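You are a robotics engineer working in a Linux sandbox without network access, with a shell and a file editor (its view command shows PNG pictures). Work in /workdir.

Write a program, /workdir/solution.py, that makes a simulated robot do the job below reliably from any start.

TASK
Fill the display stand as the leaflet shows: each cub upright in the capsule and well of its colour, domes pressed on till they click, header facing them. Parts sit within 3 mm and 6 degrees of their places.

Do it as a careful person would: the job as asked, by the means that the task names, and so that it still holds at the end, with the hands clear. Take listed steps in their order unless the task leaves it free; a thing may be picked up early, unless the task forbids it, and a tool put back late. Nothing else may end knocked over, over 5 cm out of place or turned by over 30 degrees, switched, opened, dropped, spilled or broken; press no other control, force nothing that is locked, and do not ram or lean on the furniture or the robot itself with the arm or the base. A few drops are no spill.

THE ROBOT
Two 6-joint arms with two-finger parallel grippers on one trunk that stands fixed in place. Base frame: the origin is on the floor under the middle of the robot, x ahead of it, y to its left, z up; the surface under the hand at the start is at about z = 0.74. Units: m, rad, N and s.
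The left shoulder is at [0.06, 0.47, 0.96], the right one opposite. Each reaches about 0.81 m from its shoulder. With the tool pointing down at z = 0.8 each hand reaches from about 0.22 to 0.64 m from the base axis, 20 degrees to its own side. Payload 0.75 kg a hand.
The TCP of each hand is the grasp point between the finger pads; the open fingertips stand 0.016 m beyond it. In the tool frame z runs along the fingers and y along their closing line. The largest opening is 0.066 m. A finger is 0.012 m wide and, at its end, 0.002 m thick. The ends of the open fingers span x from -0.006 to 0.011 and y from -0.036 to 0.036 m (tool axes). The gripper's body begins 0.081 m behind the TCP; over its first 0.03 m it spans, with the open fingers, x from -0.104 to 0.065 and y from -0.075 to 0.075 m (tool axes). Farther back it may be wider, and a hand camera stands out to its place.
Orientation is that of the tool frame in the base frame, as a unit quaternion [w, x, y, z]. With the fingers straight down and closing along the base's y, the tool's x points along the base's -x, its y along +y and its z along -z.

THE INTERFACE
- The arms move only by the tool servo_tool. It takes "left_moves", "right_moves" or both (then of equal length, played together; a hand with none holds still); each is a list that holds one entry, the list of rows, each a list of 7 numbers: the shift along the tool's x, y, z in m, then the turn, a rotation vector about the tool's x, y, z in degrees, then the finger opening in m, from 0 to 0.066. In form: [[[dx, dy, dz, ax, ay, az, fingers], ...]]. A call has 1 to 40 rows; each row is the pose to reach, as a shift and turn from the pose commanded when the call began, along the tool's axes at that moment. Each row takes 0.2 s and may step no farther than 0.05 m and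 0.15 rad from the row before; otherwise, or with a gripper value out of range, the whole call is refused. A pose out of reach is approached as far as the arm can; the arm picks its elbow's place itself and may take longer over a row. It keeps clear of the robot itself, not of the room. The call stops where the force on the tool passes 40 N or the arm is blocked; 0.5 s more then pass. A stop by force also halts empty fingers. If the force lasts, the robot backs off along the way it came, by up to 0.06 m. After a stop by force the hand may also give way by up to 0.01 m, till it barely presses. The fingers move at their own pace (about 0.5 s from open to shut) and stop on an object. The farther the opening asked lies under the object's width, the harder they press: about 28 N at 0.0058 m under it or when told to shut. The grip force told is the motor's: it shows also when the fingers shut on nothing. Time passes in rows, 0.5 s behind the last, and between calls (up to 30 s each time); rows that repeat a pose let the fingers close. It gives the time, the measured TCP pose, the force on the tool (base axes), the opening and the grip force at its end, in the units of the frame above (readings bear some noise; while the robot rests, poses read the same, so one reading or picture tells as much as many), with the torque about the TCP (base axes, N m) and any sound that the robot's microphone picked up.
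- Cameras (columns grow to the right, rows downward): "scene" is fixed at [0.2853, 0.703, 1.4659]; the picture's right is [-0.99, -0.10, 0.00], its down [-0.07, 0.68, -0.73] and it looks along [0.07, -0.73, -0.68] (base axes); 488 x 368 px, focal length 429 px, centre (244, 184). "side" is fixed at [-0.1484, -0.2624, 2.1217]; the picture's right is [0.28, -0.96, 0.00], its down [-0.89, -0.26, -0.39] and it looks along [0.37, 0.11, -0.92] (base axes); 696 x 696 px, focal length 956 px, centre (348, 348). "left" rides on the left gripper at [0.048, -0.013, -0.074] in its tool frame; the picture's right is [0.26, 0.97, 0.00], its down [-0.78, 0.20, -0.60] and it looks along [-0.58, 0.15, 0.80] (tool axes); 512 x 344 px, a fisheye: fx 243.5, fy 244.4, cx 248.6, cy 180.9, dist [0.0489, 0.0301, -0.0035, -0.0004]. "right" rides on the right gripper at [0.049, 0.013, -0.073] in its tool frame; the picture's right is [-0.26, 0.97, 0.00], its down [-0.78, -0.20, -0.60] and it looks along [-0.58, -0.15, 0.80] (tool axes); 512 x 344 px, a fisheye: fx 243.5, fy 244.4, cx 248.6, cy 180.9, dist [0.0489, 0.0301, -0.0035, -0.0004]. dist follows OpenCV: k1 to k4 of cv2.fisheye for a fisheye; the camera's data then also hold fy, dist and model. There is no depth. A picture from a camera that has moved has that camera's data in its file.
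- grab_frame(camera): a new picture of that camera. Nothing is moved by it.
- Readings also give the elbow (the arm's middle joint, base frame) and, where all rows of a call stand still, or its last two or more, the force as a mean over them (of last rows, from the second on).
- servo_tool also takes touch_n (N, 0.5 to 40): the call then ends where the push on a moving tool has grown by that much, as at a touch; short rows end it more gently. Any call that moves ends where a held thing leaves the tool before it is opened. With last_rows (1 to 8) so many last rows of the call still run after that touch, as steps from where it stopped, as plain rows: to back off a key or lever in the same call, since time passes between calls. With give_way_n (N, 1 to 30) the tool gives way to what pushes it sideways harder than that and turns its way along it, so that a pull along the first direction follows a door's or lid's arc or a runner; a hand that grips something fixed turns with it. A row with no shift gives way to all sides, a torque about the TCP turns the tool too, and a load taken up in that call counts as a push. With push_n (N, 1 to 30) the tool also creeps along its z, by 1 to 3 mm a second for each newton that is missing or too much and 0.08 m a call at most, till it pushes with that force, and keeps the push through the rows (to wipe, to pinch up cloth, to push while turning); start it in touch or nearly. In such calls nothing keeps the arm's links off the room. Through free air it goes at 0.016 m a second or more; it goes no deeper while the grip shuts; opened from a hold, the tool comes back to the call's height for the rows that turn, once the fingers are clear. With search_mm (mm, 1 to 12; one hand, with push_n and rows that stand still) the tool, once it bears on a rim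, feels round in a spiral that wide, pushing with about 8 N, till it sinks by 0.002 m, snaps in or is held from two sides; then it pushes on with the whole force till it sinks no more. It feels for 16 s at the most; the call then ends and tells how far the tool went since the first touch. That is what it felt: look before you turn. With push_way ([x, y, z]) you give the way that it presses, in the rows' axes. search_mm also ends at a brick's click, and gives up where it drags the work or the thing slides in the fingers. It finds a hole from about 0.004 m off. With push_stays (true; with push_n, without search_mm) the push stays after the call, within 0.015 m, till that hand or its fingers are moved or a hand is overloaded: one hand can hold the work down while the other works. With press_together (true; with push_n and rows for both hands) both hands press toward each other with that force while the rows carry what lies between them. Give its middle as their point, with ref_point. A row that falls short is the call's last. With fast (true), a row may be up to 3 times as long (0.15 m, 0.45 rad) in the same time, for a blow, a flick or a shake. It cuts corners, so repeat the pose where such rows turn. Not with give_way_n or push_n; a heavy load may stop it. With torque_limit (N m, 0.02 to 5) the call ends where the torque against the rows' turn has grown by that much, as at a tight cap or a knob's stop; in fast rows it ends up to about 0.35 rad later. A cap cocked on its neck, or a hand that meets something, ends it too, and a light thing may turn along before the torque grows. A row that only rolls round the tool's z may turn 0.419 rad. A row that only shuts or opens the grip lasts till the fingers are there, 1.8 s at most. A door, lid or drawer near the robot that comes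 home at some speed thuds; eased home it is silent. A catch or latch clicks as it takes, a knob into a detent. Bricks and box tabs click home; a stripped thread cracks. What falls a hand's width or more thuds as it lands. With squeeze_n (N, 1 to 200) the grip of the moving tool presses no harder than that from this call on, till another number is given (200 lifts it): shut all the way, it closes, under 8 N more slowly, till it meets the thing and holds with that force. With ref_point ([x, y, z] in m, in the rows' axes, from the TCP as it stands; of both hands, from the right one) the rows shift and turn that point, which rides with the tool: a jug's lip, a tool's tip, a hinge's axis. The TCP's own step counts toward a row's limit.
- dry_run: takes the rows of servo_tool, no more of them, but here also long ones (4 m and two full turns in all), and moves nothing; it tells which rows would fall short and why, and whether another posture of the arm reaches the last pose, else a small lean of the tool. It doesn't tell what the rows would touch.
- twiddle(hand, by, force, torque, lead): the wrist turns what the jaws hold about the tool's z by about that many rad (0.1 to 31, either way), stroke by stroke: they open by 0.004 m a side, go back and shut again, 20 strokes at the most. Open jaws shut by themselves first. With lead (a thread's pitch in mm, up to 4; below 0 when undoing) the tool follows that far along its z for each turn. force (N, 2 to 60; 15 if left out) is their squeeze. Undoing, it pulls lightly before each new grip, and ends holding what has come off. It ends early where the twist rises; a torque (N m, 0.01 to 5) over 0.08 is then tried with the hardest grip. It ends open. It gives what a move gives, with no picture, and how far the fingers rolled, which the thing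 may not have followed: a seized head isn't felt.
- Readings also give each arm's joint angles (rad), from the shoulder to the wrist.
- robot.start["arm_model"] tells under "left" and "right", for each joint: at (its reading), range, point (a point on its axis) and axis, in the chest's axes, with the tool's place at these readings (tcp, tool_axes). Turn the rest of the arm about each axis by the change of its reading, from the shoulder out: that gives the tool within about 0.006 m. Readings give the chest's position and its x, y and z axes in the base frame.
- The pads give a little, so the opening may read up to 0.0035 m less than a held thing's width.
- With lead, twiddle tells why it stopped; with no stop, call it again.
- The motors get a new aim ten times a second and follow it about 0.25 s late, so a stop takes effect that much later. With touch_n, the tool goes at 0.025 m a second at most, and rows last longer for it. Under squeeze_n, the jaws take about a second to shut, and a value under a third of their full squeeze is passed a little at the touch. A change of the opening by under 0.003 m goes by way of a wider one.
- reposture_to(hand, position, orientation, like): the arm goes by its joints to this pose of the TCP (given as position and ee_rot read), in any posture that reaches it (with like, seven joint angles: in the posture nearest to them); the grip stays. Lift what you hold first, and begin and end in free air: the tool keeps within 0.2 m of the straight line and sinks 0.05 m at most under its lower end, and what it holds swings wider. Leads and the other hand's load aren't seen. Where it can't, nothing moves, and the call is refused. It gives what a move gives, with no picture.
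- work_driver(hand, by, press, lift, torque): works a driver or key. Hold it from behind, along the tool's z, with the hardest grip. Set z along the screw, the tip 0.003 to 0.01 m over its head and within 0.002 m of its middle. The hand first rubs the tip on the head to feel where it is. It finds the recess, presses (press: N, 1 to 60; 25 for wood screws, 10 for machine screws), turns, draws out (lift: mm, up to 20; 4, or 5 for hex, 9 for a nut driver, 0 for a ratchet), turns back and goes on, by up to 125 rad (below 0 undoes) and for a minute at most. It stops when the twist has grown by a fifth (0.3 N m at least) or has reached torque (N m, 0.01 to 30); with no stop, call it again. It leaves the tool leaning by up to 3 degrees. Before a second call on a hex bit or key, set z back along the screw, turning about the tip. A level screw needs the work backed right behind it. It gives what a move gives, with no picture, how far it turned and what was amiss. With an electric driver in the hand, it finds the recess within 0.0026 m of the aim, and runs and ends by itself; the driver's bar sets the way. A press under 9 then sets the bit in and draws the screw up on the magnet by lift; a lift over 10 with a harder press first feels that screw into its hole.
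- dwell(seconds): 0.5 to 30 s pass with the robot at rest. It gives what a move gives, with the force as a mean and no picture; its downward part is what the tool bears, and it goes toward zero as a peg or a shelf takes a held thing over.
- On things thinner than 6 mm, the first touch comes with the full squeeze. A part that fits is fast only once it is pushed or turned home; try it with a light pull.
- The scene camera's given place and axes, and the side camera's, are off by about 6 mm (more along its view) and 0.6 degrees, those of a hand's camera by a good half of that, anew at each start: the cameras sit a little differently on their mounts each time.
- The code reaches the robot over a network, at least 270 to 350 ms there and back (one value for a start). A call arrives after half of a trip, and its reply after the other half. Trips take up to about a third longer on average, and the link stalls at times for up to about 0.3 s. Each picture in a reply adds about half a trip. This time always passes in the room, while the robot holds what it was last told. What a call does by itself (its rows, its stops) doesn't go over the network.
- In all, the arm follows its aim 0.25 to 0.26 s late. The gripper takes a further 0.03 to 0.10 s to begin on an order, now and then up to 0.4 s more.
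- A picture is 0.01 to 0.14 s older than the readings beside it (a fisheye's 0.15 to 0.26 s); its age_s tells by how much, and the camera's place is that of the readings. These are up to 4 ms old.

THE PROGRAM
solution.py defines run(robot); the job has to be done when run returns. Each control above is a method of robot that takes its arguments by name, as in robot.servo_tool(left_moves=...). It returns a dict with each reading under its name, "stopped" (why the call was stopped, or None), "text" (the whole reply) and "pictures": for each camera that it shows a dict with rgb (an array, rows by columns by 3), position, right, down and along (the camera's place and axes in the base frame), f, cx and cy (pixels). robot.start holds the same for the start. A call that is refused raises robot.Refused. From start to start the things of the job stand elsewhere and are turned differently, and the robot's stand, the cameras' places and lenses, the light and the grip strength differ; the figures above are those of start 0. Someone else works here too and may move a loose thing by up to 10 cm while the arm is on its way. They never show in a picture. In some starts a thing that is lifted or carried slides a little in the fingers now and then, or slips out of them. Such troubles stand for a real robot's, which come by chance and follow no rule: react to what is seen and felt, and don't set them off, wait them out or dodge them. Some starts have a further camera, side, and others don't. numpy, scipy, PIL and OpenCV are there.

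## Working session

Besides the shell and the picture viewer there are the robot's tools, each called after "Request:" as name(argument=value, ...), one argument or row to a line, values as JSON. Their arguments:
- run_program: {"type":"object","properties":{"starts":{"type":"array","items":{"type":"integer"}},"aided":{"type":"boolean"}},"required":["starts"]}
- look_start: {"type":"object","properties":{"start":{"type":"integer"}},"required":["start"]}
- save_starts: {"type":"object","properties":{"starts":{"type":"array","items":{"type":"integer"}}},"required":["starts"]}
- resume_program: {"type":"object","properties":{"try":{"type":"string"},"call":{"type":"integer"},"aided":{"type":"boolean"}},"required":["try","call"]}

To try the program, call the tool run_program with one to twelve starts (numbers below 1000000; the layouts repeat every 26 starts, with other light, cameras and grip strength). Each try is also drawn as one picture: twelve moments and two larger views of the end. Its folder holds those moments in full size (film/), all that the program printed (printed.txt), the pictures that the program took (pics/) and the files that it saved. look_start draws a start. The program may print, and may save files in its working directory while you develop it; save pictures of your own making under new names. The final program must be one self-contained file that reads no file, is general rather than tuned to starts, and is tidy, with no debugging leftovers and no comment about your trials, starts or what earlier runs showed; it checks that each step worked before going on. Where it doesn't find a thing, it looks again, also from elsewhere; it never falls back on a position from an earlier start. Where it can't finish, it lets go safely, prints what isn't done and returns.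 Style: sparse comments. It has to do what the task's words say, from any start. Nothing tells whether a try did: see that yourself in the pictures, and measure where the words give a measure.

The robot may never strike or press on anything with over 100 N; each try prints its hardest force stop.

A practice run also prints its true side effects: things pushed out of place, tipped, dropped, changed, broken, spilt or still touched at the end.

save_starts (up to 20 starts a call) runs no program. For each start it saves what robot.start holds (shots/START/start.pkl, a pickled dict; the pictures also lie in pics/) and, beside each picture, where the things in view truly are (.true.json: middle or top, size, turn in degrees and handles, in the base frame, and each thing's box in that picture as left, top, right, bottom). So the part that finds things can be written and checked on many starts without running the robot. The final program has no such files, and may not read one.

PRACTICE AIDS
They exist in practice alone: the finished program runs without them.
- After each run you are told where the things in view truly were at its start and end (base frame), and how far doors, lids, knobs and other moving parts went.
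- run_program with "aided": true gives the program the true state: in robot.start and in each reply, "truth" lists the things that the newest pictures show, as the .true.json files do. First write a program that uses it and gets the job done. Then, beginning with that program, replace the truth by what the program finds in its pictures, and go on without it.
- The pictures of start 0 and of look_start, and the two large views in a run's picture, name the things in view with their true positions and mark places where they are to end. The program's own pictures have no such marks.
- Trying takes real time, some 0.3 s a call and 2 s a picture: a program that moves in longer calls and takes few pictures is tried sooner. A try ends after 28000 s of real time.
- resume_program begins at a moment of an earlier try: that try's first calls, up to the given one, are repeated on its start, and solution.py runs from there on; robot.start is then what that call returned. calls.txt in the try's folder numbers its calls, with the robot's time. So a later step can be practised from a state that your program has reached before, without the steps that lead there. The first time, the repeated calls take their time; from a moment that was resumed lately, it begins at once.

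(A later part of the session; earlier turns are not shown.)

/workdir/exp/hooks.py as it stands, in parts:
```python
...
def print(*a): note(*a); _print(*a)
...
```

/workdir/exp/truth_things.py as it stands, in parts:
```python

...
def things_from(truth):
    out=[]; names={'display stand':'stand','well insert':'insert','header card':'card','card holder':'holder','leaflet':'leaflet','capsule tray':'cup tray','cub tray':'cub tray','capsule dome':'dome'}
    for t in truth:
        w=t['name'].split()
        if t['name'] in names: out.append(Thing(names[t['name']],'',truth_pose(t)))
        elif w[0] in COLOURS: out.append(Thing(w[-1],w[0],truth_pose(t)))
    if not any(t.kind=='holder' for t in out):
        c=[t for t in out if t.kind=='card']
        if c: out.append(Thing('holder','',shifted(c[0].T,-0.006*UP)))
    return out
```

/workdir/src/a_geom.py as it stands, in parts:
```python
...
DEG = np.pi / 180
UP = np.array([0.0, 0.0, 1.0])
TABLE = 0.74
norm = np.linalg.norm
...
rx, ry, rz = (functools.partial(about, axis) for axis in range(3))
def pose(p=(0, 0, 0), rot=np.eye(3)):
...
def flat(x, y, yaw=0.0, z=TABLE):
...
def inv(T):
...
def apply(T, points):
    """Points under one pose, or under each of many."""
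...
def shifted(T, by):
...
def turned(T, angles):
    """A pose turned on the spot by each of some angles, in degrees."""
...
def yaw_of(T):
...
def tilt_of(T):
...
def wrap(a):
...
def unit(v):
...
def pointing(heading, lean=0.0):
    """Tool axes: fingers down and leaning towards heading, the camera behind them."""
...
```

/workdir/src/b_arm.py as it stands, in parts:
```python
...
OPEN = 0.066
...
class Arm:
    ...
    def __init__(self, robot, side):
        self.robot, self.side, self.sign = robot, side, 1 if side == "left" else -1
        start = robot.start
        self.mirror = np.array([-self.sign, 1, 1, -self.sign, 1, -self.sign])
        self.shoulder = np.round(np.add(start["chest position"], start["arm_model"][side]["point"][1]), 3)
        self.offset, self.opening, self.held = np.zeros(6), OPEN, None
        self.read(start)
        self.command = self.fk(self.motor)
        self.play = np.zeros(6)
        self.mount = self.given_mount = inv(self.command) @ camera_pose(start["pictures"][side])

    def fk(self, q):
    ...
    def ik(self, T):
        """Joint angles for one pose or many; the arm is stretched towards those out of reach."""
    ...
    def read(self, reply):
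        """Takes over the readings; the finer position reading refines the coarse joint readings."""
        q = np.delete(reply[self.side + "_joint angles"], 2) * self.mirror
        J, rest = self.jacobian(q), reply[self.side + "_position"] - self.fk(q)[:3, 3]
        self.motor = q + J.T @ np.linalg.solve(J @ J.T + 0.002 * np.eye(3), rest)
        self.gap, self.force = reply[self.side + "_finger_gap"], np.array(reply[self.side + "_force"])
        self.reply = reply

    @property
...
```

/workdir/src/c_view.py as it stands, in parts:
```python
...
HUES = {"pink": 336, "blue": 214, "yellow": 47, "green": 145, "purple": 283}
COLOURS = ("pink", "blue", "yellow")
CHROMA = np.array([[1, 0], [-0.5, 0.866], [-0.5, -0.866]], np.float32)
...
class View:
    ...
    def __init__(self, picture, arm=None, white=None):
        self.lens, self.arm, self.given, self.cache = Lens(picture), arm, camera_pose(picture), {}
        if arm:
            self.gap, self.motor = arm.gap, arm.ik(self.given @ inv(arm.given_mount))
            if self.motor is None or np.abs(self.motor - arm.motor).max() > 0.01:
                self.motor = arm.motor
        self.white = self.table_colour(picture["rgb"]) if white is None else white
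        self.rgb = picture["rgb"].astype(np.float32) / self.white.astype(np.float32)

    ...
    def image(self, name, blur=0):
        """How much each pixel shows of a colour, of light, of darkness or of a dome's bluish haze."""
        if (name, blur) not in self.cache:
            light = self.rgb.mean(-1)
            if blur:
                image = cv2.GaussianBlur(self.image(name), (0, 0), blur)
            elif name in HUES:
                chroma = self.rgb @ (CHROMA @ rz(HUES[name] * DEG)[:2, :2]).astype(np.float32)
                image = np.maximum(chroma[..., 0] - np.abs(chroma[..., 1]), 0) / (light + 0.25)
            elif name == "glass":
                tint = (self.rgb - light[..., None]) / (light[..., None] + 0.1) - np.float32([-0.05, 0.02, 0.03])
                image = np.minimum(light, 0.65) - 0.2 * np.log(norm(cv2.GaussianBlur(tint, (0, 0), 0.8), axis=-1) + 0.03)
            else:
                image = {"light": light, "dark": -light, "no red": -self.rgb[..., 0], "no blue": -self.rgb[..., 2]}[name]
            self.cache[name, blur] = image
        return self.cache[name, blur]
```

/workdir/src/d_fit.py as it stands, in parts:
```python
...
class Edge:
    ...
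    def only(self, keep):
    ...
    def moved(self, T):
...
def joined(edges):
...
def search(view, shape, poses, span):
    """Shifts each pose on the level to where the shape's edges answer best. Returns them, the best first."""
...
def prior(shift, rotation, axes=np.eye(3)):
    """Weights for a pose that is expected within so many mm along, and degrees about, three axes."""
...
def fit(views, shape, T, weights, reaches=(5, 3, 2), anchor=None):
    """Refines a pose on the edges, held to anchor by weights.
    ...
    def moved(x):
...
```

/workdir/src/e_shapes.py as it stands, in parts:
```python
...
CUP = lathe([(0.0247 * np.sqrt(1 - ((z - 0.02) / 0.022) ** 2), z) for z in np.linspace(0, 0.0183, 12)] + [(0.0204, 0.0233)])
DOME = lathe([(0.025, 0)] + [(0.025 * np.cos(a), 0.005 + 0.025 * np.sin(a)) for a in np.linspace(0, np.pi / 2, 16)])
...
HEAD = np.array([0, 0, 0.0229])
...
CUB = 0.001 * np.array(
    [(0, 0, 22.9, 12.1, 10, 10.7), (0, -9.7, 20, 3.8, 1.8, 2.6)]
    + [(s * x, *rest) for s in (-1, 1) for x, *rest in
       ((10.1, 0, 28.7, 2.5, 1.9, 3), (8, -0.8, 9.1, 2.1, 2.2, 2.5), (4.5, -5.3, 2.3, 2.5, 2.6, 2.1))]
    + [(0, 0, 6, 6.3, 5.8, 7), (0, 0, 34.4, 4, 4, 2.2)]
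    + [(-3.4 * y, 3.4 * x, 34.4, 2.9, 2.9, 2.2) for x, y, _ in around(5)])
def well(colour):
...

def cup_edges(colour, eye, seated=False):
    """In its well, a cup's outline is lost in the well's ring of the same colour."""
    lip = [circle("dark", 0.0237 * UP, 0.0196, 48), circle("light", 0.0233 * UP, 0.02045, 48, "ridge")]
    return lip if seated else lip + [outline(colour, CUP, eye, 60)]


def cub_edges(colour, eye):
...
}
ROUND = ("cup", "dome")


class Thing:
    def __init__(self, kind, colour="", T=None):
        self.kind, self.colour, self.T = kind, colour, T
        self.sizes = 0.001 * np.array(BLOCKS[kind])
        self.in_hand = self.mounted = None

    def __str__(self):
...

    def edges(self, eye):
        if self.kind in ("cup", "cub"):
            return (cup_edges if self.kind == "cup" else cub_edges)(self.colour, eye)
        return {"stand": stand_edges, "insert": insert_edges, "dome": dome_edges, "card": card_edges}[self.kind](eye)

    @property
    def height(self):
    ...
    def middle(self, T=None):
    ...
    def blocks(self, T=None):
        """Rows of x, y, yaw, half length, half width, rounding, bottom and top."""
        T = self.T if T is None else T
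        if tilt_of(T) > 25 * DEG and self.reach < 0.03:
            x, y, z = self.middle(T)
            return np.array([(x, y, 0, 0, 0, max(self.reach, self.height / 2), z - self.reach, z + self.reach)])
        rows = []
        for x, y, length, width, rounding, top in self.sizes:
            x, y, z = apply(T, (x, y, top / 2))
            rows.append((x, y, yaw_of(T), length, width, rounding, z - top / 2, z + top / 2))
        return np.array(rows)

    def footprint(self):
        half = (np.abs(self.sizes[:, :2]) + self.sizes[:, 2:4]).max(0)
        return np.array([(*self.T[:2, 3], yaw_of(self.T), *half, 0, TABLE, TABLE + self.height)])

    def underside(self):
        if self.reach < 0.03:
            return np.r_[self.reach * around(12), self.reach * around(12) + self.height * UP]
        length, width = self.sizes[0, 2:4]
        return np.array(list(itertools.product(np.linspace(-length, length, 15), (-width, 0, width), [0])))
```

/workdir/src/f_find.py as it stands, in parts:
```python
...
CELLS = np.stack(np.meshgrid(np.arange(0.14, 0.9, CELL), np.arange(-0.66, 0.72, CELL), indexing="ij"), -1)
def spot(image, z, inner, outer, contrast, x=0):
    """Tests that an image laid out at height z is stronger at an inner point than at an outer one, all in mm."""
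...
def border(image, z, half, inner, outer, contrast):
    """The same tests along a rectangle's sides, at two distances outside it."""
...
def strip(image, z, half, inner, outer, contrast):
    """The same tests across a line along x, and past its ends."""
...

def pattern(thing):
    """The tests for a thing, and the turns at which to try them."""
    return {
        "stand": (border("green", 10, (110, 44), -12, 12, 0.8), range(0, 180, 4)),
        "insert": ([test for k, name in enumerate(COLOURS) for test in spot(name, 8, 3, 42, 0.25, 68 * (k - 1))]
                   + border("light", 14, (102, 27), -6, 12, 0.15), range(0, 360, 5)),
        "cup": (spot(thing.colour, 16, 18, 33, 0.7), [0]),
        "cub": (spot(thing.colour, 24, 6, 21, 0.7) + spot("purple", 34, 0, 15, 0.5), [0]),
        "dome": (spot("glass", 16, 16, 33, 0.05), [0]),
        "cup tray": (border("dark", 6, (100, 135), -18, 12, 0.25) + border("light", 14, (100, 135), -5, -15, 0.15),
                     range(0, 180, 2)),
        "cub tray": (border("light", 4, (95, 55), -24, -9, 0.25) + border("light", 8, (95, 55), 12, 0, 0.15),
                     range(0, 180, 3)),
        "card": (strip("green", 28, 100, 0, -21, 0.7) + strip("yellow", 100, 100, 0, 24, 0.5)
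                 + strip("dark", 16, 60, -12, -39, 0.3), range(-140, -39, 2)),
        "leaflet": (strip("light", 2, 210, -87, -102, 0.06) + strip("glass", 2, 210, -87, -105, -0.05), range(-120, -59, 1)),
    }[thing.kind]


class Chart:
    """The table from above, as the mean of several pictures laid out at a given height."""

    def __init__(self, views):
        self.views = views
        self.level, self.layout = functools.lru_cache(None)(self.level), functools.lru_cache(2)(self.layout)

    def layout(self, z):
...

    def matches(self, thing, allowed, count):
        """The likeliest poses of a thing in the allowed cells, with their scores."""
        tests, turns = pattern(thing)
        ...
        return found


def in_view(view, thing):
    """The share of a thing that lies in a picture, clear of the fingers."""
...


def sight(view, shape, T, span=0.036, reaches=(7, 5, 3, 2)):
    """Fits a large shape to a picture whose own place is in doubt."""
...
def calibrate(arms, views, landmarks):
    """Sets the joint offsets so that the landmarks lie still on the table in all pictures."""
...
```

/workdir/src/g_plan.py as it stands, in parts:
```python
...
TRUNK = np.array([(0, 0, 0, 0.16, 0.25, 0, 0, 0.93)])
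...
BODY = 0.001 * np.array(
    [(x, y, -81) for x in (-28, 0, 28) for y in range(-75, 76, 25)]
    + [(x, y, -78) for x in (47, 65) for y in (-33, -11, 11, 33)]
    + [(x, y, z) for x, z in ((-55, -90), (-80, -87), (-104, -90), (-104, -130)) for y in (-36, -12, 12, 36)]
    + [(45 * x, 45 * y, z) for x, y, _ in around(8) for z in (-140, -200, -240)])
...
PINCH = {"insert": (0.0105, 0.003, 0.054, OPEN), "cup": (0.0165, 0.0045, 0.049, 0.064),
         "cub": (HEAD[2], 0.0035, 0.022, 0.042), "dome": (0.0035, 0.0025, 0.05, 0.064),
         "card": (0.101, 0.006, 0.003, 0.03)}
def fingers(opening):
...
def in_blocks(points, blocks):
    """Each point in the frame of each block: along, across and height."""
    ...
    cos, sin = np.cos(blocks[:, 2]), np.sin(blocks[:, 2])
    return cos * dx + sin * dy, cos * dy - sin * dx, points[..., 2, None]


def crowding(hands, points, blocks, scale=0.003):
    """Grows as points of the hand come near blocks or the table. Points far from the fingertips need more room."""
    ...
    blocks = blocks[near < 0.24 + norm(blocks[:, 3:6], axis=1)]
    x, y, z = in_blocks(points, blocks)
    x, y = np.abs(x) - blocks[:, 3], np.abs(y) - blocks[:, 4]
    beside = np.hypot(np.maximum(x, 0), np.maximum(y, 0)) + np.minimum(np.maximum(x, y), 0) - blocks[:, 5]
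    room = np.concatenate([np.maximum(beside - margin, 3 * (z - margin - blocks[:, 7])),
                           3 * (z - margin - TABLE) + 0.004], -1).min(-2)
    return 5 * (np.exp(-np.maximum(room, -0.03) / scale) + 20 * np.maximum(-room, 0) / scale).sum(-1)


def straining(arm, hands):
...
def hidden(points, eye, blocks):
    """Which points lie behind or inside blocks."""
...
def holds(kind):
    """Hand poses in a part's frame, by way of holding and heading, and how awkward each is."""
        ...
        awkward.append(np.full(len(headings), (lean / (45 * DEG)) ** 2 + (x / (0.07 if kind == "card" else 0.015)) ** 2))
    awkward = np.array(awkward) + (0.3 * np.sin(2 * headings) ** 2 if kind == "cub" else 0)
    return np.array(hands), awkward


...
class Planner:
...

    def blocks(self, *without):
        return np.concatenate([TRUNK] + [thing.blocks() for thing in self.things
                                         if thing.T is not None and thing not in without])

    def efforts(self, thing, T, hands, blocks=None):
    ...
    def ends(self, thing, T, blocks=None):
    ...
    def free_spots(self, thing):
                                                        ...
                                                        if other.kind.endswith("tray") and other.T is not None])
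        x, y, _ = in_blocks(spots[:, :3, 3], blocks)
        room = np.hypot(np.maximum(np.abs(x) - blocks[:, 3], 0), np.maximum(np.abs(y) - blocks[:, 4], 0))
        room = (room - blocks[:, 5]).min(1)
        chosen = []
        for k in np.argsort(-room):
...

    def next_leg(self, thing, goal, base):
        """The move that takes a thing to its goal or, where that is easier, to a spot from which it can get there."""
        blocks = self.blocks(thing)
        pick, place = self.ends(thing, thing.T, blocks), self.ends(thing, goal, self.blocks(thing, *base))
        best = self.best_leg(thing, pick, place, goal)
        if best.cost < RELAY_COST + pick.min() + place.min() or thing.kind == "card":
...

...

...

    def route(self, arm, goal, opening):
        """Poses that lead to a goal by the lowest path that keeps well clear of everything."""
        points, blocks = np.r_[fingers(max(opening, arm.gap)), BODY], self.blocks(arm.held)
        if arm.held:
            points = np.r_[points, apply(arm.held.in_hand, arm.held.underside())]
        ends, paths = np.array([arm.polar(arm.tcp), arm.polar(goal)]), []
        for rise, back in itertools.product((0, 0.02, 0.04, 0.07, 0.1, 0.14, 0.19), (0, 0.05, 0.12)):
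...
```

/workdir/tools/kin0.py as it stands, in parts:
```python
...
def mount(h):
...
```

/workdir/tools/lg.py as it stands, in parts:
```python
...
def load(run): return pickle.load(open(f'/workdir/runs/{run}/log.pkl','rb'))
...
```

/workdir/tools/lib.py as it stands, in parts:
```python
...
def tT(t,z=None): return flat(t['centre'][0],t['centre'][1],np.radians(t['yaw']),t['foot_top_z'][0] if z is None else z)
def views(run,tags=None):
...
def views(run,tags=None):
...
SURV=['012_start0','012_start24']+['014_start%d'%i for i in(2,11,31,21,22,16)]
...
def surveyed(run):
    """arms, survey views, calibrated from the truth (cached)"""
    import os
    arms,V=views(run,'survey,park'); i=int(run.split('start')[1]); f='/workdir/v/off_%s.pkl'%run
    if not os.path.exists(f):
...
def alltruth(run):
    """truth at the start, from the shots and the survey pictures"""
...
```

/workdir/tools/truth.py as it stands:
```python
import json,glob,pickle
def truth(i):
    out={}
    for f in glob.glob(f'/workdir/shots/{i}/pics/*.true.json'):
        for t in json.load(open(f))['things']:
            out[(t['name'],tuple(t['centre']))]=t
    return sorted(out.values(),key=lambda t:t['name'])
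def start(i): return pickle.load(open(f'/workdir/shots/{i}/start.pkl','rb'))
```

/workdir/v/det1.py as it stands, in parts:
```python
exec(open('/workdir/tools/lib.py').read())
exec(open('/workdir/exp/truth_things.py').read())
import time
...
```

```bash
cd /workdir && export OMP_NUM_THREADS=1 && cat > v/cubs3.py <<'EOF'
exec(open('/workdir/tools/lib.py').read())
import os
def variants(v,name):
    light=v.rgb.mean(-1); ch=v.rgb@(CHROMA@rz(HUES[name]*DEG)[:2,:2]).astype(np.float32); a=np.maximum(ch[...,0]-np.abs(ch[...,1]),0)
    return {'now':a/(light+.25),'lin':a,'blur':a/(cv2.GaussianBlur(light,(0,0),4)+.25),'soft':a/(light+1.0)*1.6,'c0':ch[...,0]/(cv2.GaussianBlur(light,(0,0),4)+.25)}
res={}
for run in ['015_start18','016_start15','016_start24','016_start2']:
    L=load(run); arms,V=views(run); P=[e for e in L if e['k']=='pic']
    for col in COLOURS:
        n=0; out={}
        for e,v in zip(P,V):
            v.arm.offset=e['off']
            ts=[t for t in e['truth'] if t['name']==col+' cub']
            if ts and e['tag']=='pick' and e['held'] is None and ts[0]['tilt']<3:
                c=np.array(ts[0]['centre']); d=norm(c-v.pose[:3,3])
                if d<0.16 and norm(c[:2]-v.arm.fk(v.motor+v.arm.offset)[:2,3])<0.04 and n<2:
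                    n+=1; T0=tT(ts[0]); th=Thing('cub',col); T1=search(v,th.edges,[T0],0.018)[0]
                    A,B=variants(v,col),variants(v,'purple')
                    for k in A:
                        v.cache[col,0]=A[k]; v.cache['purple',0]=B[k]
                        T,q,_=fit([v],th.edges,T1,prior((10,10,10),(1,1,10)))
                        if q>.5: out.setdefault(k,[]).append(((T-T0)[2,3]*1000,q))
        print(run[4:],col,' | '.join(k+' '+' '.join('%.1f'%a[0] for a in o)+' q%.2f'%np.mean([a[1] for a in o]) for k,o in out.items()))
EOF
python3 v/cubs3.py
```

```text
start18 pink now 2.0 0.1 q0.91 | lin 0.5 -0.0 q0.93 | blur 1.1 0.0 q0.93 | soft 1.4 0.0 q0.92 | c0 0.4 -0.5 q0.89
start18 blue now -4.1 -2.3 q0.95 | lin -4.3 -2.5 q0.94 | blur -4.3 -2.6 q0.95 | soft -4.2 -2.4 q0.96 | c0 -2.6 -2.1 q0.93
start18 yellow now -0.5 -0.9 q0.75 | lin -0.8 -0.8 q0.75 | blur -0.6 -0.9 q0.73 | soft -0.7 -0.8 q0.75 | c0 -0.2 -1.1 q0.76
start15 pink now 2.1 -0.2 q0.82 | lin 1.0 0.3 q0.82 | blur 1.4 0.5 q0.82 | soft 1.6 0.1 q0.83 | c0 1.1 0.2 q0.87
start15 blue 
start15 yellow now -1.5 -0.9 q0.83 | lin -2.7 -0.3 q0.84 | blur -1.7 -0.2 q0.83 | soft -2.0 -0.6 q0.85 | c0 0.8 0.8 q0.90
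start24 pink now 4.3 2.7 q0.93 | lin 2.2 1.6 q0.94 | blur 3.0 2.0 q0.94 | soft 3.4 2.2 q0.94 | c0 2.3 1.5 q0.89
start24 blue now 1.1 0.7 q0.93 | lin 1.5 1.2 q0.95 | blur 1.7 1.1 q0.95 | soft 1.3 0.9 q0.94 | c0 1.3 0.7 q0.77
start24 yellow now 2.0 1.8 q0.74 | lin 2.6 2.8 q0.73 | blur 2.6 2.4 q0.73 | soft 2.4 2.5 q0.74 | c0 3.5 3.0 q0.83
start2 pink now 3.9 2.3 q0.93 | lin 1.9 1.9 q0.93 | blur 2.8 2.3 q0.94 | soft 3.0 2.1 q0.94 | c0 2.5 2.1 q0.91
start2 blue now -6.0 -3.5 q0.91 | lin -5.7 -3.5 q0.94 | blur -6.3 -4.1 q0.93 | soft -5.9 -3.5 q0.93 | c0 -3.9 -3.0 q0.88
start2 yellow now -2.7 -1.9 q0.75 | lin -2.4 -0.7 q0.73 | blur -1.9 -0.8 q0.73 | soft -2.4 -1.3 q0.74 | c0 0.4 0.4 q0.83
```

```bash
cd /workdir && export OMP_NUM_THREADS=1 && grep -h -o '"stopped": "[^"]*"' -r runs/*/calls.txt 2>/dev/null | sort | uniq -c | head; python3 - <<'EOF'
import pickle,glob,collections
c=collections.Counter()
for f in glob.glob('/workdir/runs/01[5-9]*/log.pkl'):
    for e in pickle.load(open(f,'rb')):
        if e['k']=='call':
            o=e['o']
            if o.get('stopped'): c[o['stopped'][:200]]+=1
            if o.get('heard'): c['heard '+str(o['heard'])]+=1
for k,v in c.most_common(12): print(v,k)
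EOF
ls runs/016_start24; tail -5 runs/016_start24/printed.txt | cut -c1-300
```

```text
2 heard snap
1 stopped in row 1 (right hand): the force on the tool passed its limit at 40 N (the readings are from after the stop); the commanded pose is now the measured one
calls.txt
film
film.png
log.pkl
pics
printed.txt
solution.py
calls 276 cpu 52 t 540.5
```

```bash
cd /workdir && export OMP_NUM_THREADS=1 && cp src/h_job.py exp/h_job_old.py && python3 - <<'EOF'
def sub(f,*pairs):
    s=open(f).read()
    for a,b in pairs:
        assert s.count(a)==1,(f,a,s.count(a))
        s=s.replace(a,b)
    open(f,'w').write(s)
sub('src/c_view.py',("np.abs(chroma[..., 1]), 0) / (light + 0.25)","np.abs(chroma[..., 1]), 0) / (cv2.blur(light, (25, 25)) + 0.25)"),
 ("            if self.motor is None or np.abs(self.motor - arm.motor).max() > 0.01:","            if np.abs(self.motor - arm.motor).max() > 0.01:"))
sub('src/b_arm.py',("        self.reply = reply\n","        self.reply, self.clicks = reply, self.clicks + (\"snap\" in str(reply.get(\"heard\")))\n"),
 ("self.offset, self.opening, self.held = np.zeros(6), OPEN, None","self.offset, self.opening, self.held, self.clicks = np.zeros(6), OPEN, None, 0"))
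sub('src/e_shapes.py',
 ('''    def edges(self, eye):
        if self.kind in ("cup", "cub"):
            return (cup_edges if self.kind == "cup" else cub_edges)(self.colour, eye)
''','''    def edges(self, eye):
        if self.kind == "cup":
            return cup_edges(self.colour, eye, self.mounted)
        if self.kind == "cub":
            return cub_edges(self.colour, eye)
'''),
 ("def cup_edges(colour, eye, seated=False):","def cup_edges(colour, eye, seated):"),
 ('''        self.in_hand = self.mounted = None
''','''        self.in_hand, self.mounted, self.absent = None, False, []
'''),
 ('''ROUND = ("cup", "dome")
''','''ROUND = ("cup", "dome")
CLOUDS = {"cup": CUP, "dome": DOME,
          "cub": (CUB[:, None, :3] + CUB[:, None, 3:] * unit(np.array(list(np.ndindex(3, 3, 3))) - 1.0)).reshape(-1, 3)}
'''),
 ('''        if tilt_of(T) > 25 * DEG and self.reach < 0.03:
''','''        if tilt_of(T) > 25 * DEG and self.kind in CLOUDS:
'''),
 ('''        return np.array([(*self.T[:2, 3], yaw_of(self.T), *half, 0, TABLE, TABLE + self.height)])
''','''        return np.array([(*self.middle()[:2], yaw_of(self.T), *half, self.sizes[0, 4], TABLE, TABLE + self.height)])

    def resting(self, rot, floor):
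        """The thing with other axes, its middle over the same spot and its lowest point on the floor."""
        T = pose(self.middle() - rot[:, 2] * self.height / 2, rot)
        return shifted(T, (floor - apply(T, CLOUDS.get(self.kind, [0 * UP]))[:, 2].min()) * UP)
'''),
 ("        if self.reach < 0.03:\n","        if self.kind in CLOUDS:\n"))
s=open('src/f_find.py').read()
old=s[s.index('def pattern('):s.index('class Chart')]
new='''def patterns(thing):
    """The ways in which a thing shows from above: tests, the turns at which to try them, and its pose among them."""
    colour = thing.colour
    tests, turns = {
        "stand": (border("green", 10, (110, 44), -12, 12, 0.8), range(0, 180, 4)),
        "insert": ([test for k, name in enumerate(COLOURS) for test in spot(name, 8, 3, 42, 0.25, 68 * (k - 1))]
                   + border("light", 14, (102, 27), -6, 12, 0.15), range(0, 360, 5)),
        "cup": (spot(colour, 16, 18, 33, 0.7), [0]),
        "cub": (spot(colour, 24, 6, 21, 0.7) + spot("purple", 34, 0, 15, 0.5), [0]),
        "dome": (spot("glass", 16, 16, 33, 0.06), [0]),
        "cup tray": (border("dark", 6, (100, 135), -18, 12, 0.25) + border("light", 14, (100, 135), -5, -15, 0.15),
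                     range(0, 180, 2)),
        "cub tray": (border("light", 4, (95, 55), -24, -9, 0.25) + border("light", 8, (95, 55), 12, 0, 0.15),
                     range(0, 180, 3)),
        "card": (strip("green", 28, 100, 0, -21, 0.7) + strip("yellow", 100, 100, 0, 24, 0.5)
                 + strip("dark", 16, 60, -12, -39, 0.3), range(-180, 1, 2)),
        "leaflet": (strip("light", 2, 210, -87, -102, 0.06) + strip("glass", 2, 210, -87, -105, -0.05), range(-130, -49)),
    }[thing.kind]
    ways = [(tests, turns, pose(0.006 * UP * (thing.kind == "card")))]
    if thing.kind == "cub":
        ways.append((spot(colour, 14, 4, 24, 0.7) + spot("purple", 16, 0, 15, 0.5, 12), range(0, 360, 30),
                     pose((-HEAD[2], 0, 0.011), ry(90 * DEG))))
    return ways


'''
s=s.replace(old,new)
old=s[s.index('    def matches('):s.index('def in_view')]
new='''    def match(self, thing, allowed):
        """The score and pose of a thing's best match in the allowed cells."""
        found = []
        for tests, turns, T in patterns(thing):
            scores = np.array([self.scores(tests, yaw * DEG) for yaw in turns])
            best = np.where(allowed, cv2.GaussianBlur(scores.max(0), (0, 0), 1), -1)
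            i, j = np.unravel_index(best.argmax(), best.shape)
            found.append((best[i, j], flat(*CELLS[i, j], turns[scores[:, i, j].argmax()] * DEG) @ T))
        return max(found, key=lambda item: item[0])


'''
open('src/f_find.py','w').write(s.replace(old,new))

sub('src/g_plan.py',
 ('''def crowding(''','''def room_beside(points, blocks):
    """How far each point lies outside each block, seen from above."""
    x, y, _ = in_blocks(points, blocks)
    x, y = np.abs(x) - blocks[:, 3], np.abs(y) - blocks[:, 4]
    return np.hypot(np.maximum(x, 0), np.maximum(y, 0)) + np.minimum(np.maximum(x, y), 0) - blocks[:, 5]


def crowding('''),
 ('''    x, y, z = in_blocks(points, blocks)
    x, y = np.abs(x) - blocks[:, 3], np.abs(y) - blocks[:, 4]
    beside = np.hypot(np.maximum(x, 0), np.maximum(y, 0)) + np.minimum(np.maximum(x, y), 0) - blocks[:, 5]
    room = np.concatenate([np.maximum(beside - margin, 3 * (z - margin - blocks[:, 7])),
''','''    z = points[..., 2:]
    room = np.concatenate([np.maximum(room_beside(points, blocks) - margin, 3 * (z - margin - blocks[:, 7])),
'''),
 ("points[..., 2, None]\n","points[..., -1, None]\n"),
 ('''        x, y, _ = in_blocks(spots[:, :3, 3], blocks)
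        room = np.hypot(np.maximum(np.abs(x) - blocks[:, 3], 0), np.maximum(np.abs(y) - blocks[:, 4], 0))
        room = (room - blocks[:, 5]).min(1)
''','''        room = room_beside(spots[:, :3, 3], blocks).min(1)
'''),
 ('''    def blocks(self, *without):
        return np.concatenate([TRUNK] + [thing.blocks() for thing in self.things
                                         if thing.T is not None and thing not in without])
''','''    def blocks(self, thing=None, T=None):
        """Everything but a thing and, if it stands at T, the capsule that it is part of."""
        others = [other for other in self.things if other.T is not None and other is not thing]
        if T is not None and thing.kind in CLOUDS:
            others = [other for other in others
                      if other.kind not in CLOUDS or norm((other.middle() - thing.middle(T))[:2]) > 0.02]
        return np.concatenate([TRUNK] + [other.blocks() for other in others])
'''),
 ("def next_leg(self, thing, goal, base):","def next_leg(self, thing, goal):"),
 ('''        blocks = self.blocks(thing)
        pick, place = self.ends(thing, thing.T, blocks), self.ends(thing, goal, self.blocks(thing, *base))
''','''        blocks = self.blocks(thing)
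        pick, place = (self.ends(thing, T, self.blocks(thing, T)) for T in (thing.T, goal))
'''),
 ('''"cub": (HEAD[2], 0.0035, 0.022, 0.042), "dome": (0.0035, 0.0025, 0.05, 0.064),''','''"cub": (HEAD[2], 0.003, 0.022, 0.04), "dome": (0.0045, 0.0025, 0.05, 0.064),'''),
 ('''    awkward = np.array(awkward) + (0.3 * np.sin(2 * headings) ** 2 if kind == "cub" else 0)
    return np.array(hands), awkward
''','''    across = 0.4 * np.sin(2 * headings) ** 2 + 0.2 * np.sin(headings) ** 2
    return np.array(hands), np.array(awkward) + across * (kind == "cub")
'''),
 ('''    def route(self''','''    def vantage(self, arm, point, distance, dislike):
        """A pose from which the hand's camera looks at a point. dislike prices the directions of view."""
        leans, headings = np.meshgrid(np.arange(-20, 56, 7.5) * DEG, np.arange(0, 360, 10) * DEG)
        rot = pointing(headings.ravel(), leans.ravel())
        aims = rot @ (-0.35, 0, 0.94)
        hands = pose(point - distance * aims - rot @ arm.mount[:3, 3], rot)
        cost = straining(arm, hands) + dislike(aims) + (arm.ik(hands)[:, 5] / 2.5) ** 2
        cost += crowding(hands, self.outline(arm), self.blocks(arm.held), 0.012)
        return hands[cost.argmin()], cost.min()

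    def outline(self, arm, opening=0):
        """Points on the hand and on what it holds."""
        points = np.r_[fingers(max(opening, arm.gap)), BODY]
        return np.r_[points, apply(arm.held.in_hand, arm.held.underside())] if arm.held else points

    def route(self'''),
 ('''        points, blocks = np.r_[fingers(max(opening, arm.gap)), BODY], self.blocks(arm.held)
        if arm.held:
            points = np.r_[points, apply(arm.held.in_hand, arm.held.underside())]
''','''        points, blocks = self.outline(arm, opening), self.blocks(arm.held)
'''))
EOF
rm src/h_job.py
cat > src/h_scene.py <<'EOF'


# ---------------------------------------------------------------- what is where

LEAST_SCORE = {"stand": 0.45, "insert": 0.65, "card": 0.62, "cup tray": 0.62, "cub tray": 0.58, "leaflet": 0.55,
               "cup": 0.7, "cub": 0.5, "dome": 0.8}
# The share of a thing's edges that fit when its pose is beyond doubt, and below which it isn't there.
SURE = {"stand": 0.6, "insert": 0.6, "cup": 0.6, "cub": 0.68, "dome": 0.5, "card": 0.5}
LEAST_SHARE = {"stand": 0.35, "insert": 0.4, "cup": 0.35, "cub": 0.5, "dome": 0.33, "card": 0.35}
RESTING, ASKEW = prior((10, 10, 2), (0.7, 0.7, 9)), prior((10, 10, 5), (12, 12, 12))
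# Heights of the seats over the insert's underside.
SEAT = {"cup": 0.006, "cub": 0.010, "dome": 0.0245}


class Scene:
    def __init__(self):
        self.stand, self.insert, self.card, self.holder = map(Thing, ("stand", "insert", "card", "holder"))
        self.cups, self.cubs, self.domes = ([Thing(kind, colour) for colour in COLOURS] for kind in SEAT)
        self.trays, self.leaflet = [Thing("cup tray"), Thing("cub tray")], Thing("leaflet")
        self.parts = [self.insert, *self.cups, *self.cubs, *self.domes, self.card]
        self.things = [self.stand, *self.parts, self.holder, *self.trays, self.leaflet]
        self.stand.mounted = True

    def place_of(self, thing):
        """Where a part belongs, in the stand's frame."""
        if thing is self.card:
            return pose((0, 0.036, 0.008))
        return pose((0, -0.0112, 0.008) + (0 if thing is self.insert else well(thing.colour) + SEAT[thing.kind] * UP))

    def floor(self, point):
        """The height of the table or tray under a point."""
        inside = [room_beside(point, tray.footprint()) < 0 for tray in self.trays if tray.T is not None]
        return TABLE + 0.004 * np.any(inside)

    def free_cells(self, thing):
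        """The cells that no other thing takes up and where this one has not been looked for in vain."""
        free = (CELLS[..., 0] > 0.55) if thing is self.leaflet else (CELLS[..., 0] > 0.17)
        for other in self.things:
            if other.T is not None and other is not thing and other not in (*self.trays, self.holder):
                room = 0.11 if thing is self.leaflet else 0.012
                free = free & (room_beside(CELLS, other.footprint())[..., 0] > room * (not thing.kind.endswith("tray")))
        for point in thing.absent:
            free = free & (norm(CELLS - point[:2], axis=-1) > 0.025)
        return free

    def find(self, chart, things, near=None):
        """Places things on the chart, the clearest of each kind first. Those that don't show are left without a pose."""
        allowed = True if near is None else norm(CELLS - near[:2], axis=-1) < 0.18
        for kind in LEAST_SCORE:
            wanted = [thing for thing in things if thing.kind == kind]
            for thing in wanted:
                thing.T = None
            while wanted:
                matches = [(*chart.match(thing, allowed & self.free_cells(thing)), thing) for thing in wanted]
                score, T, thing = max(matches, key=lambda match: match[0])
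                wanted.remove(thing)
                if score > LEAST_SCORE[kind]:
                    thing.T = shifted(T, (self.floor(T[:3, 3]) - TABLE) * (kind in CLOUDS) * UP)
        if self.stand in things and self.stand.T is not None:
            views = sorted(chart.views, key=lambda view: norm(view.pose[:3, 3] - self.stand.T[:3, 3]))
            views = [view for view in views if in_view(view, self.stand) > 0.7][:5]
            self.stand.T = max(turned(self.stand.T, (0, 180)),
                               key=lambda T: sum(sight(view, stand_edges, T)[1] for view in views))
        if self.card in things and self.card.T is not None:
            self.holder.T = shifted(self.card.T, -0.006 * UP)

    def measure(self, things, views, weights, poses=None, span=0.0):
        """Fits things, as one body, to pictures, beginning at the likeliest of some poses of the first.
        Returns that thing's pose and the share of the edges that fit."""
        T = things[0].T
        solid = [thing for thing in self.things if thing.T is not None and thing.kind != "dome"]
        blocks = [np.concatenate([other.blocks() for other in solid if other is not thing] + [TRUNK]) for thing in things]

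        def shape(eye):
            edges = []
            for thing, others in zip(things, blocks):
                relative = inv(T) @ thing.T
                for edge in thing.edges(apply(inv(relative), eye)):
                    edges.append(edge.only(~hidden(apply(thing.T, edge.points), apply(T, eye), others)).moved(relative))
            return joined(edges)

        poses, fits = [T] if poses is None else poses, []
        for start in (search(views[0], shape, poses, span) if span else poses)[:1 + min(len(poses) // 6, 5)]:
            no_spin = np.r_[0, 0, 0, start[:3, 2]] * 500 * (things[0].kind in ROUND)
            fits.append(fit(views, shape, start, np.vstack([weights, no_spin]))[:2])
        return max(fits, key=lambda result: result[1])

    def guesses(self, thing):
        """Ever wider guesses at how a loose thing lies: poses, and how firmly to keep to them."""
        floor = self.floor(thing.middle()) + 0.006 * (thing is self.card)
        turns = [0] if thing.kind in ROUND else np.arange(0, 360, 15) if thing.kind == "cub" else range(-6, 7, 3)
        if tilt_of(thing.T) < 30 * DEG:
            yield turned(thing.resting(rz(yaw_of(thing.T)), floor), turns), RESTING
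        yield turned(thing.T, [0] if thing.kind in ROUND else (-6, 0, 6)), ASKEW
        if thing.kind in CLOUDS:
            spins = range(0, 360, 45) if thing.kind == "cub" else [0]
            tilts = (0, 85) if thing.kind == "cub" else (0, 25, 60, 95, 135, 180)
            yield [thing.resting(rz(yaw * DEG) @ ry(tilt * DEG) @ rz(spin * DEG), floor) for tilt in tilts
                   for yaw in range(0, 360, 20) for spin in (spins if tilt else [0])], ASKEW

    def see_loose(self, thing, view):
        """Measures a thing near where it is thought to be. False if it isn't there."""
        best = (None, LEAST_SHARE[thing.kind] - 0.05)
        for poses, weights in self.guesses(thing):
            T, share = self.measure([thing], [view], weights, poses, 0.018)
            best = (T, share) if share > best[1] + 0.05 else best
            if share > SURE[thing.kind]:
                break
        if best[0] is not None:
            thing.T = best[0]
        return best[0] is not None

    def move_display(self, T):
        change = T @ inv(self.stand.T)
        for thing in self.things:
            if thing.mounted:
                thing.T = change @ thing.T

    def see_display(self, view, span=0.012):
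        """Measures the stand, with what is mounted on it. False if it isn't there."""
        members = [thing for thing in (self.stand, self.insert, *self.cups) if thing.mounted]
        level = flat(*self.stand.T[:2, 3], yaw_of(self.stand.T), self.stand.T[2, 3])
        T, share = self.measure(members, [view], prior((10, 10, 4), (1, 1, 5)), turned(level, (-1.5, 0, 1.5)), span)
        if share > LEAST_SHARE["stand"]:
            self.move_display(T)
        return share > LEAST_SHARE["stand"]

    def see_held(self, arm, view):
        """Measures how a thing sits between the fingers, where it may have slid. False if it can't be made out."""
        thing, hand = arm.held, arm.tcp
        firm = thing.kind not in CLOUDS
        weights = prior((3, 1.5, 2), (0.7, 3, 0.7) if firm else (3, 4, 3), hand[:3, :3])
        T, share = self.measure([thing], [view], weights)
        if share < SURE[thing.kind]:
            pad = pose((0.003, 0, 0.013))
            slid = [hand @ pad @ pose((0, 0, z), ry(angle * DEG)) @ inv(pad) @ thing.in_hand
                    for z in (0, 0.004) for angle in ((-8, -4, 0, 4, 8) if firm else range(-30, 31, 10))]
            T, share = max((T, share), self.measure([thing], [view], weights / 1.5, slid, 0.0075),
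                           key=lambda result: result[1] + 0.1 * (result[0] is T))
        if share > LEAST_SHARE[thing.kind]:
            thing.T, thing.in_hand = T, inv(hand) @ T
        return share > LEAST_SHARE[thing.kind]
EOF
cat > v/det2.py <<'EOF'
exec(open('/workdir/tools/lib.py').read())
exec(open('/workdir/exp/truth_things.py').read())
import time
_m=Chart.match
def match(s,th,a):
    r=_m(s,th,a); th.score=r[0]; return r
Chart.match=match
for run in sys.argv[1:] or SURV:
    arms,V=views(run,'survey,park'); arms=list(arms.values()); t=time.time(); S=Scene()
    S.find(Chart(V),[S.stand,S.insert]); n=len(calibrate(arms,V,[S.stand,S.insert])); S.find(Chart(V),S.things[2:])
    TT=things_from(alltruth(run)); line=run[4:]+' n%d '%n
    for th in S.things:
        same=[o for o in TT if o.kind==th.kind and o.colour in('',th.colour)]
        if th.kind=='holder': continue
        if th.T is None: line+='NO %s(%.2f) '%(th,th.score); continue
        if not same: continue
        o=min(same,key=lambda o:norm((o.middle()-th.middle())[:2])); d=norm((o.middle()-th.middle())[:2]); a=np.degrees(wrap(yaw_of(th.T)-yaw_of(o.T)))
        if 'tray' in th.kind: a=np.degrees(wrap(2*a*DEG))/2
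        if d>0.014 or (th.reach>0.03 and abs(a)>3) or th.score<LEAST_SCORE[th.kind]+0.1 or tilt_of(th.T)>.5: line+='%s %.2f(%d,%d,t%d) '%(th,th.score,d*1000,a,tilt_of(th.T)/DEG)
    print(line,'%.0fs'%(time.time()-t))
EOF
python3 v/det2.py 012_start0 012_start24 014_start2 014_start11 014_start31 > v/o1.txt & python3 v/det2.py 014_start21 014_start22 014_start16 015_start18 016_start15 > v/o2.txt; wait; cat v/o1.txt v/o2.txt
```

```text
start0 n22 yellow cub 0.75(8,102,t90) cub tray 0.78(14,0,t0)  27s
start24 n19 blue cub 0.55(12,76,t0) card 0.76(15,0,t0) leaflet 0.84(14,0,t0)  24s
start2 n22 cub tray 0.67(5,0,t0)  26s
start11 n19  27s
start31 n24 card 0.71(3,0,t0)  29s
start21 n23 leaflet 0.63(14,0,t0)  26s
start22 n29 cup tray 0.83(23,0,t0)  26s
start16 n20  25s
start18 n16 pink cup 0.95(14,67,t0) leaflet 0.94(14,0,t0)  23s
start15 n19 pink cub 0.94(8,90,t90)  26s
```

```bash
cd /workdir && export OMP_NUM_THREADS=1 && cat > v/t1.py <<'EOF'
exec(open('/workdir/tools/lib.py').read())
exec(open('/workdir/exp/truth_things.py').read())
run='014_start22'
arms,V=views(run,'survey,park'); arms=list(arms.values()); S=Scene()
S.find(Chart(V),[S.stand,S.insert]); n=len(calibrate(arms,V,[S.stand,S.insert])); S.find(Chart(V),S.things[2:])
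print([np.degrees(a.offset) for a in arms], [np.degrees(o) for o in pickle.load(open('v/off_%s.pkl'%run,'rb'))])
for t in S.things:
    if t.kind in('cup tray','cup','stand'): print(t,t.T[:2,3],np.degrees(yaw_of(t.T)))
for t in alltruth(run):
    if 'capsule tray' in t['name'] or 'cup' in t['name'] or 'stand' in t['name']: print(t['name'],t['centre'],t['yaw'])
EOF
python3 v/t1.py
```

```text
[array([ 0.477, -0.593,  0.278, -0.791,  0.178,  3.31 ]), array([-1.104, -0.293,  0.06 ,  2.988,  0.263, -2.086])] [array([ 0.473, -0.615,  0.298, -0.791,  0.146,  3.313]), array([-1.122, -0.314,  0.086,  2.982,  0.254, -2.069])]
stand [ 0.559 -0.002] 44.7567746848134
pink cup [ 0.329 -0.177] 0.0
blue cup [ 0.617 -0.159] 0.0
yellow cup [ 0.443 -0.327] 0.0
cup tray [ 0.488 -0.333] 86.0
blue capsule cup [0.615, -0.161, 0.751] 72.0
capsule tray [0.511, -0.336, 0.748] -94.0
display stand [0.558, -0.004, 0.759] 45.0
pink capsule cup [0.329, -0.178, 0.751] 106.0
yellow capsule cup [0.439, -0.329, 0.755] 94.0
```

```bash
cd /workdir && export OMP_NUM_THREADS=1 && cat > v/t1.py <<'EOF'
exec(open('/workdir/tools/lib.py').read())
run='014_start22'
arms,V=surveyed(run); C=Chart(V); th=Thing('cup tray'); tests=patterns(th)[0][0]
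s=C.scores(tests,86*DEG); j=int((-0.334+0.66)/CELL)
print(CELLS[110:130,j,0]); print(s[110:130,j])
for v in V:
    for k in range(3): v.cache['c%d'%k,0]=v.rgb[...,k].copy()
im=np.dstack([C.level('c%d'%k,8) for k in range(3)])[MARGIN:-MARGIN,MARGIN:-MARGIN]
cv2.imwrite('v/a.png',cv2.resize(np.clip(im*170,0,255).astype(np.uint8)[::-1,::-1,::-1],None,fx=2,fy=2))
print([ (t['centre']) for e in load(run) for t in (e.get('truth') or []) if t['name']=='capsule tray'][::4])
EOF
python3 v/t1.py
```

```text
[0.47  0.473 0.476 0.479 0.482 0.485 0.488 0.491 0.494 0.497 0.5   0.503 0.506 0.509 0.512 0.515 0.518 0.521 0.524 0.527]
[0.464 0.517 0.574 0.652 0.739 0.82  0.863 0.823 0.758 0.644 0.57  0.607 0.748 0.85  0.916 0.839 0.8   0.702 0.642 0.673]
[[0.511, -0.336, 0.748], [0.511, -0.336, 0.748], [0.511, -0.336, 0.748], [0.511, -0.336, 0.748]]
```

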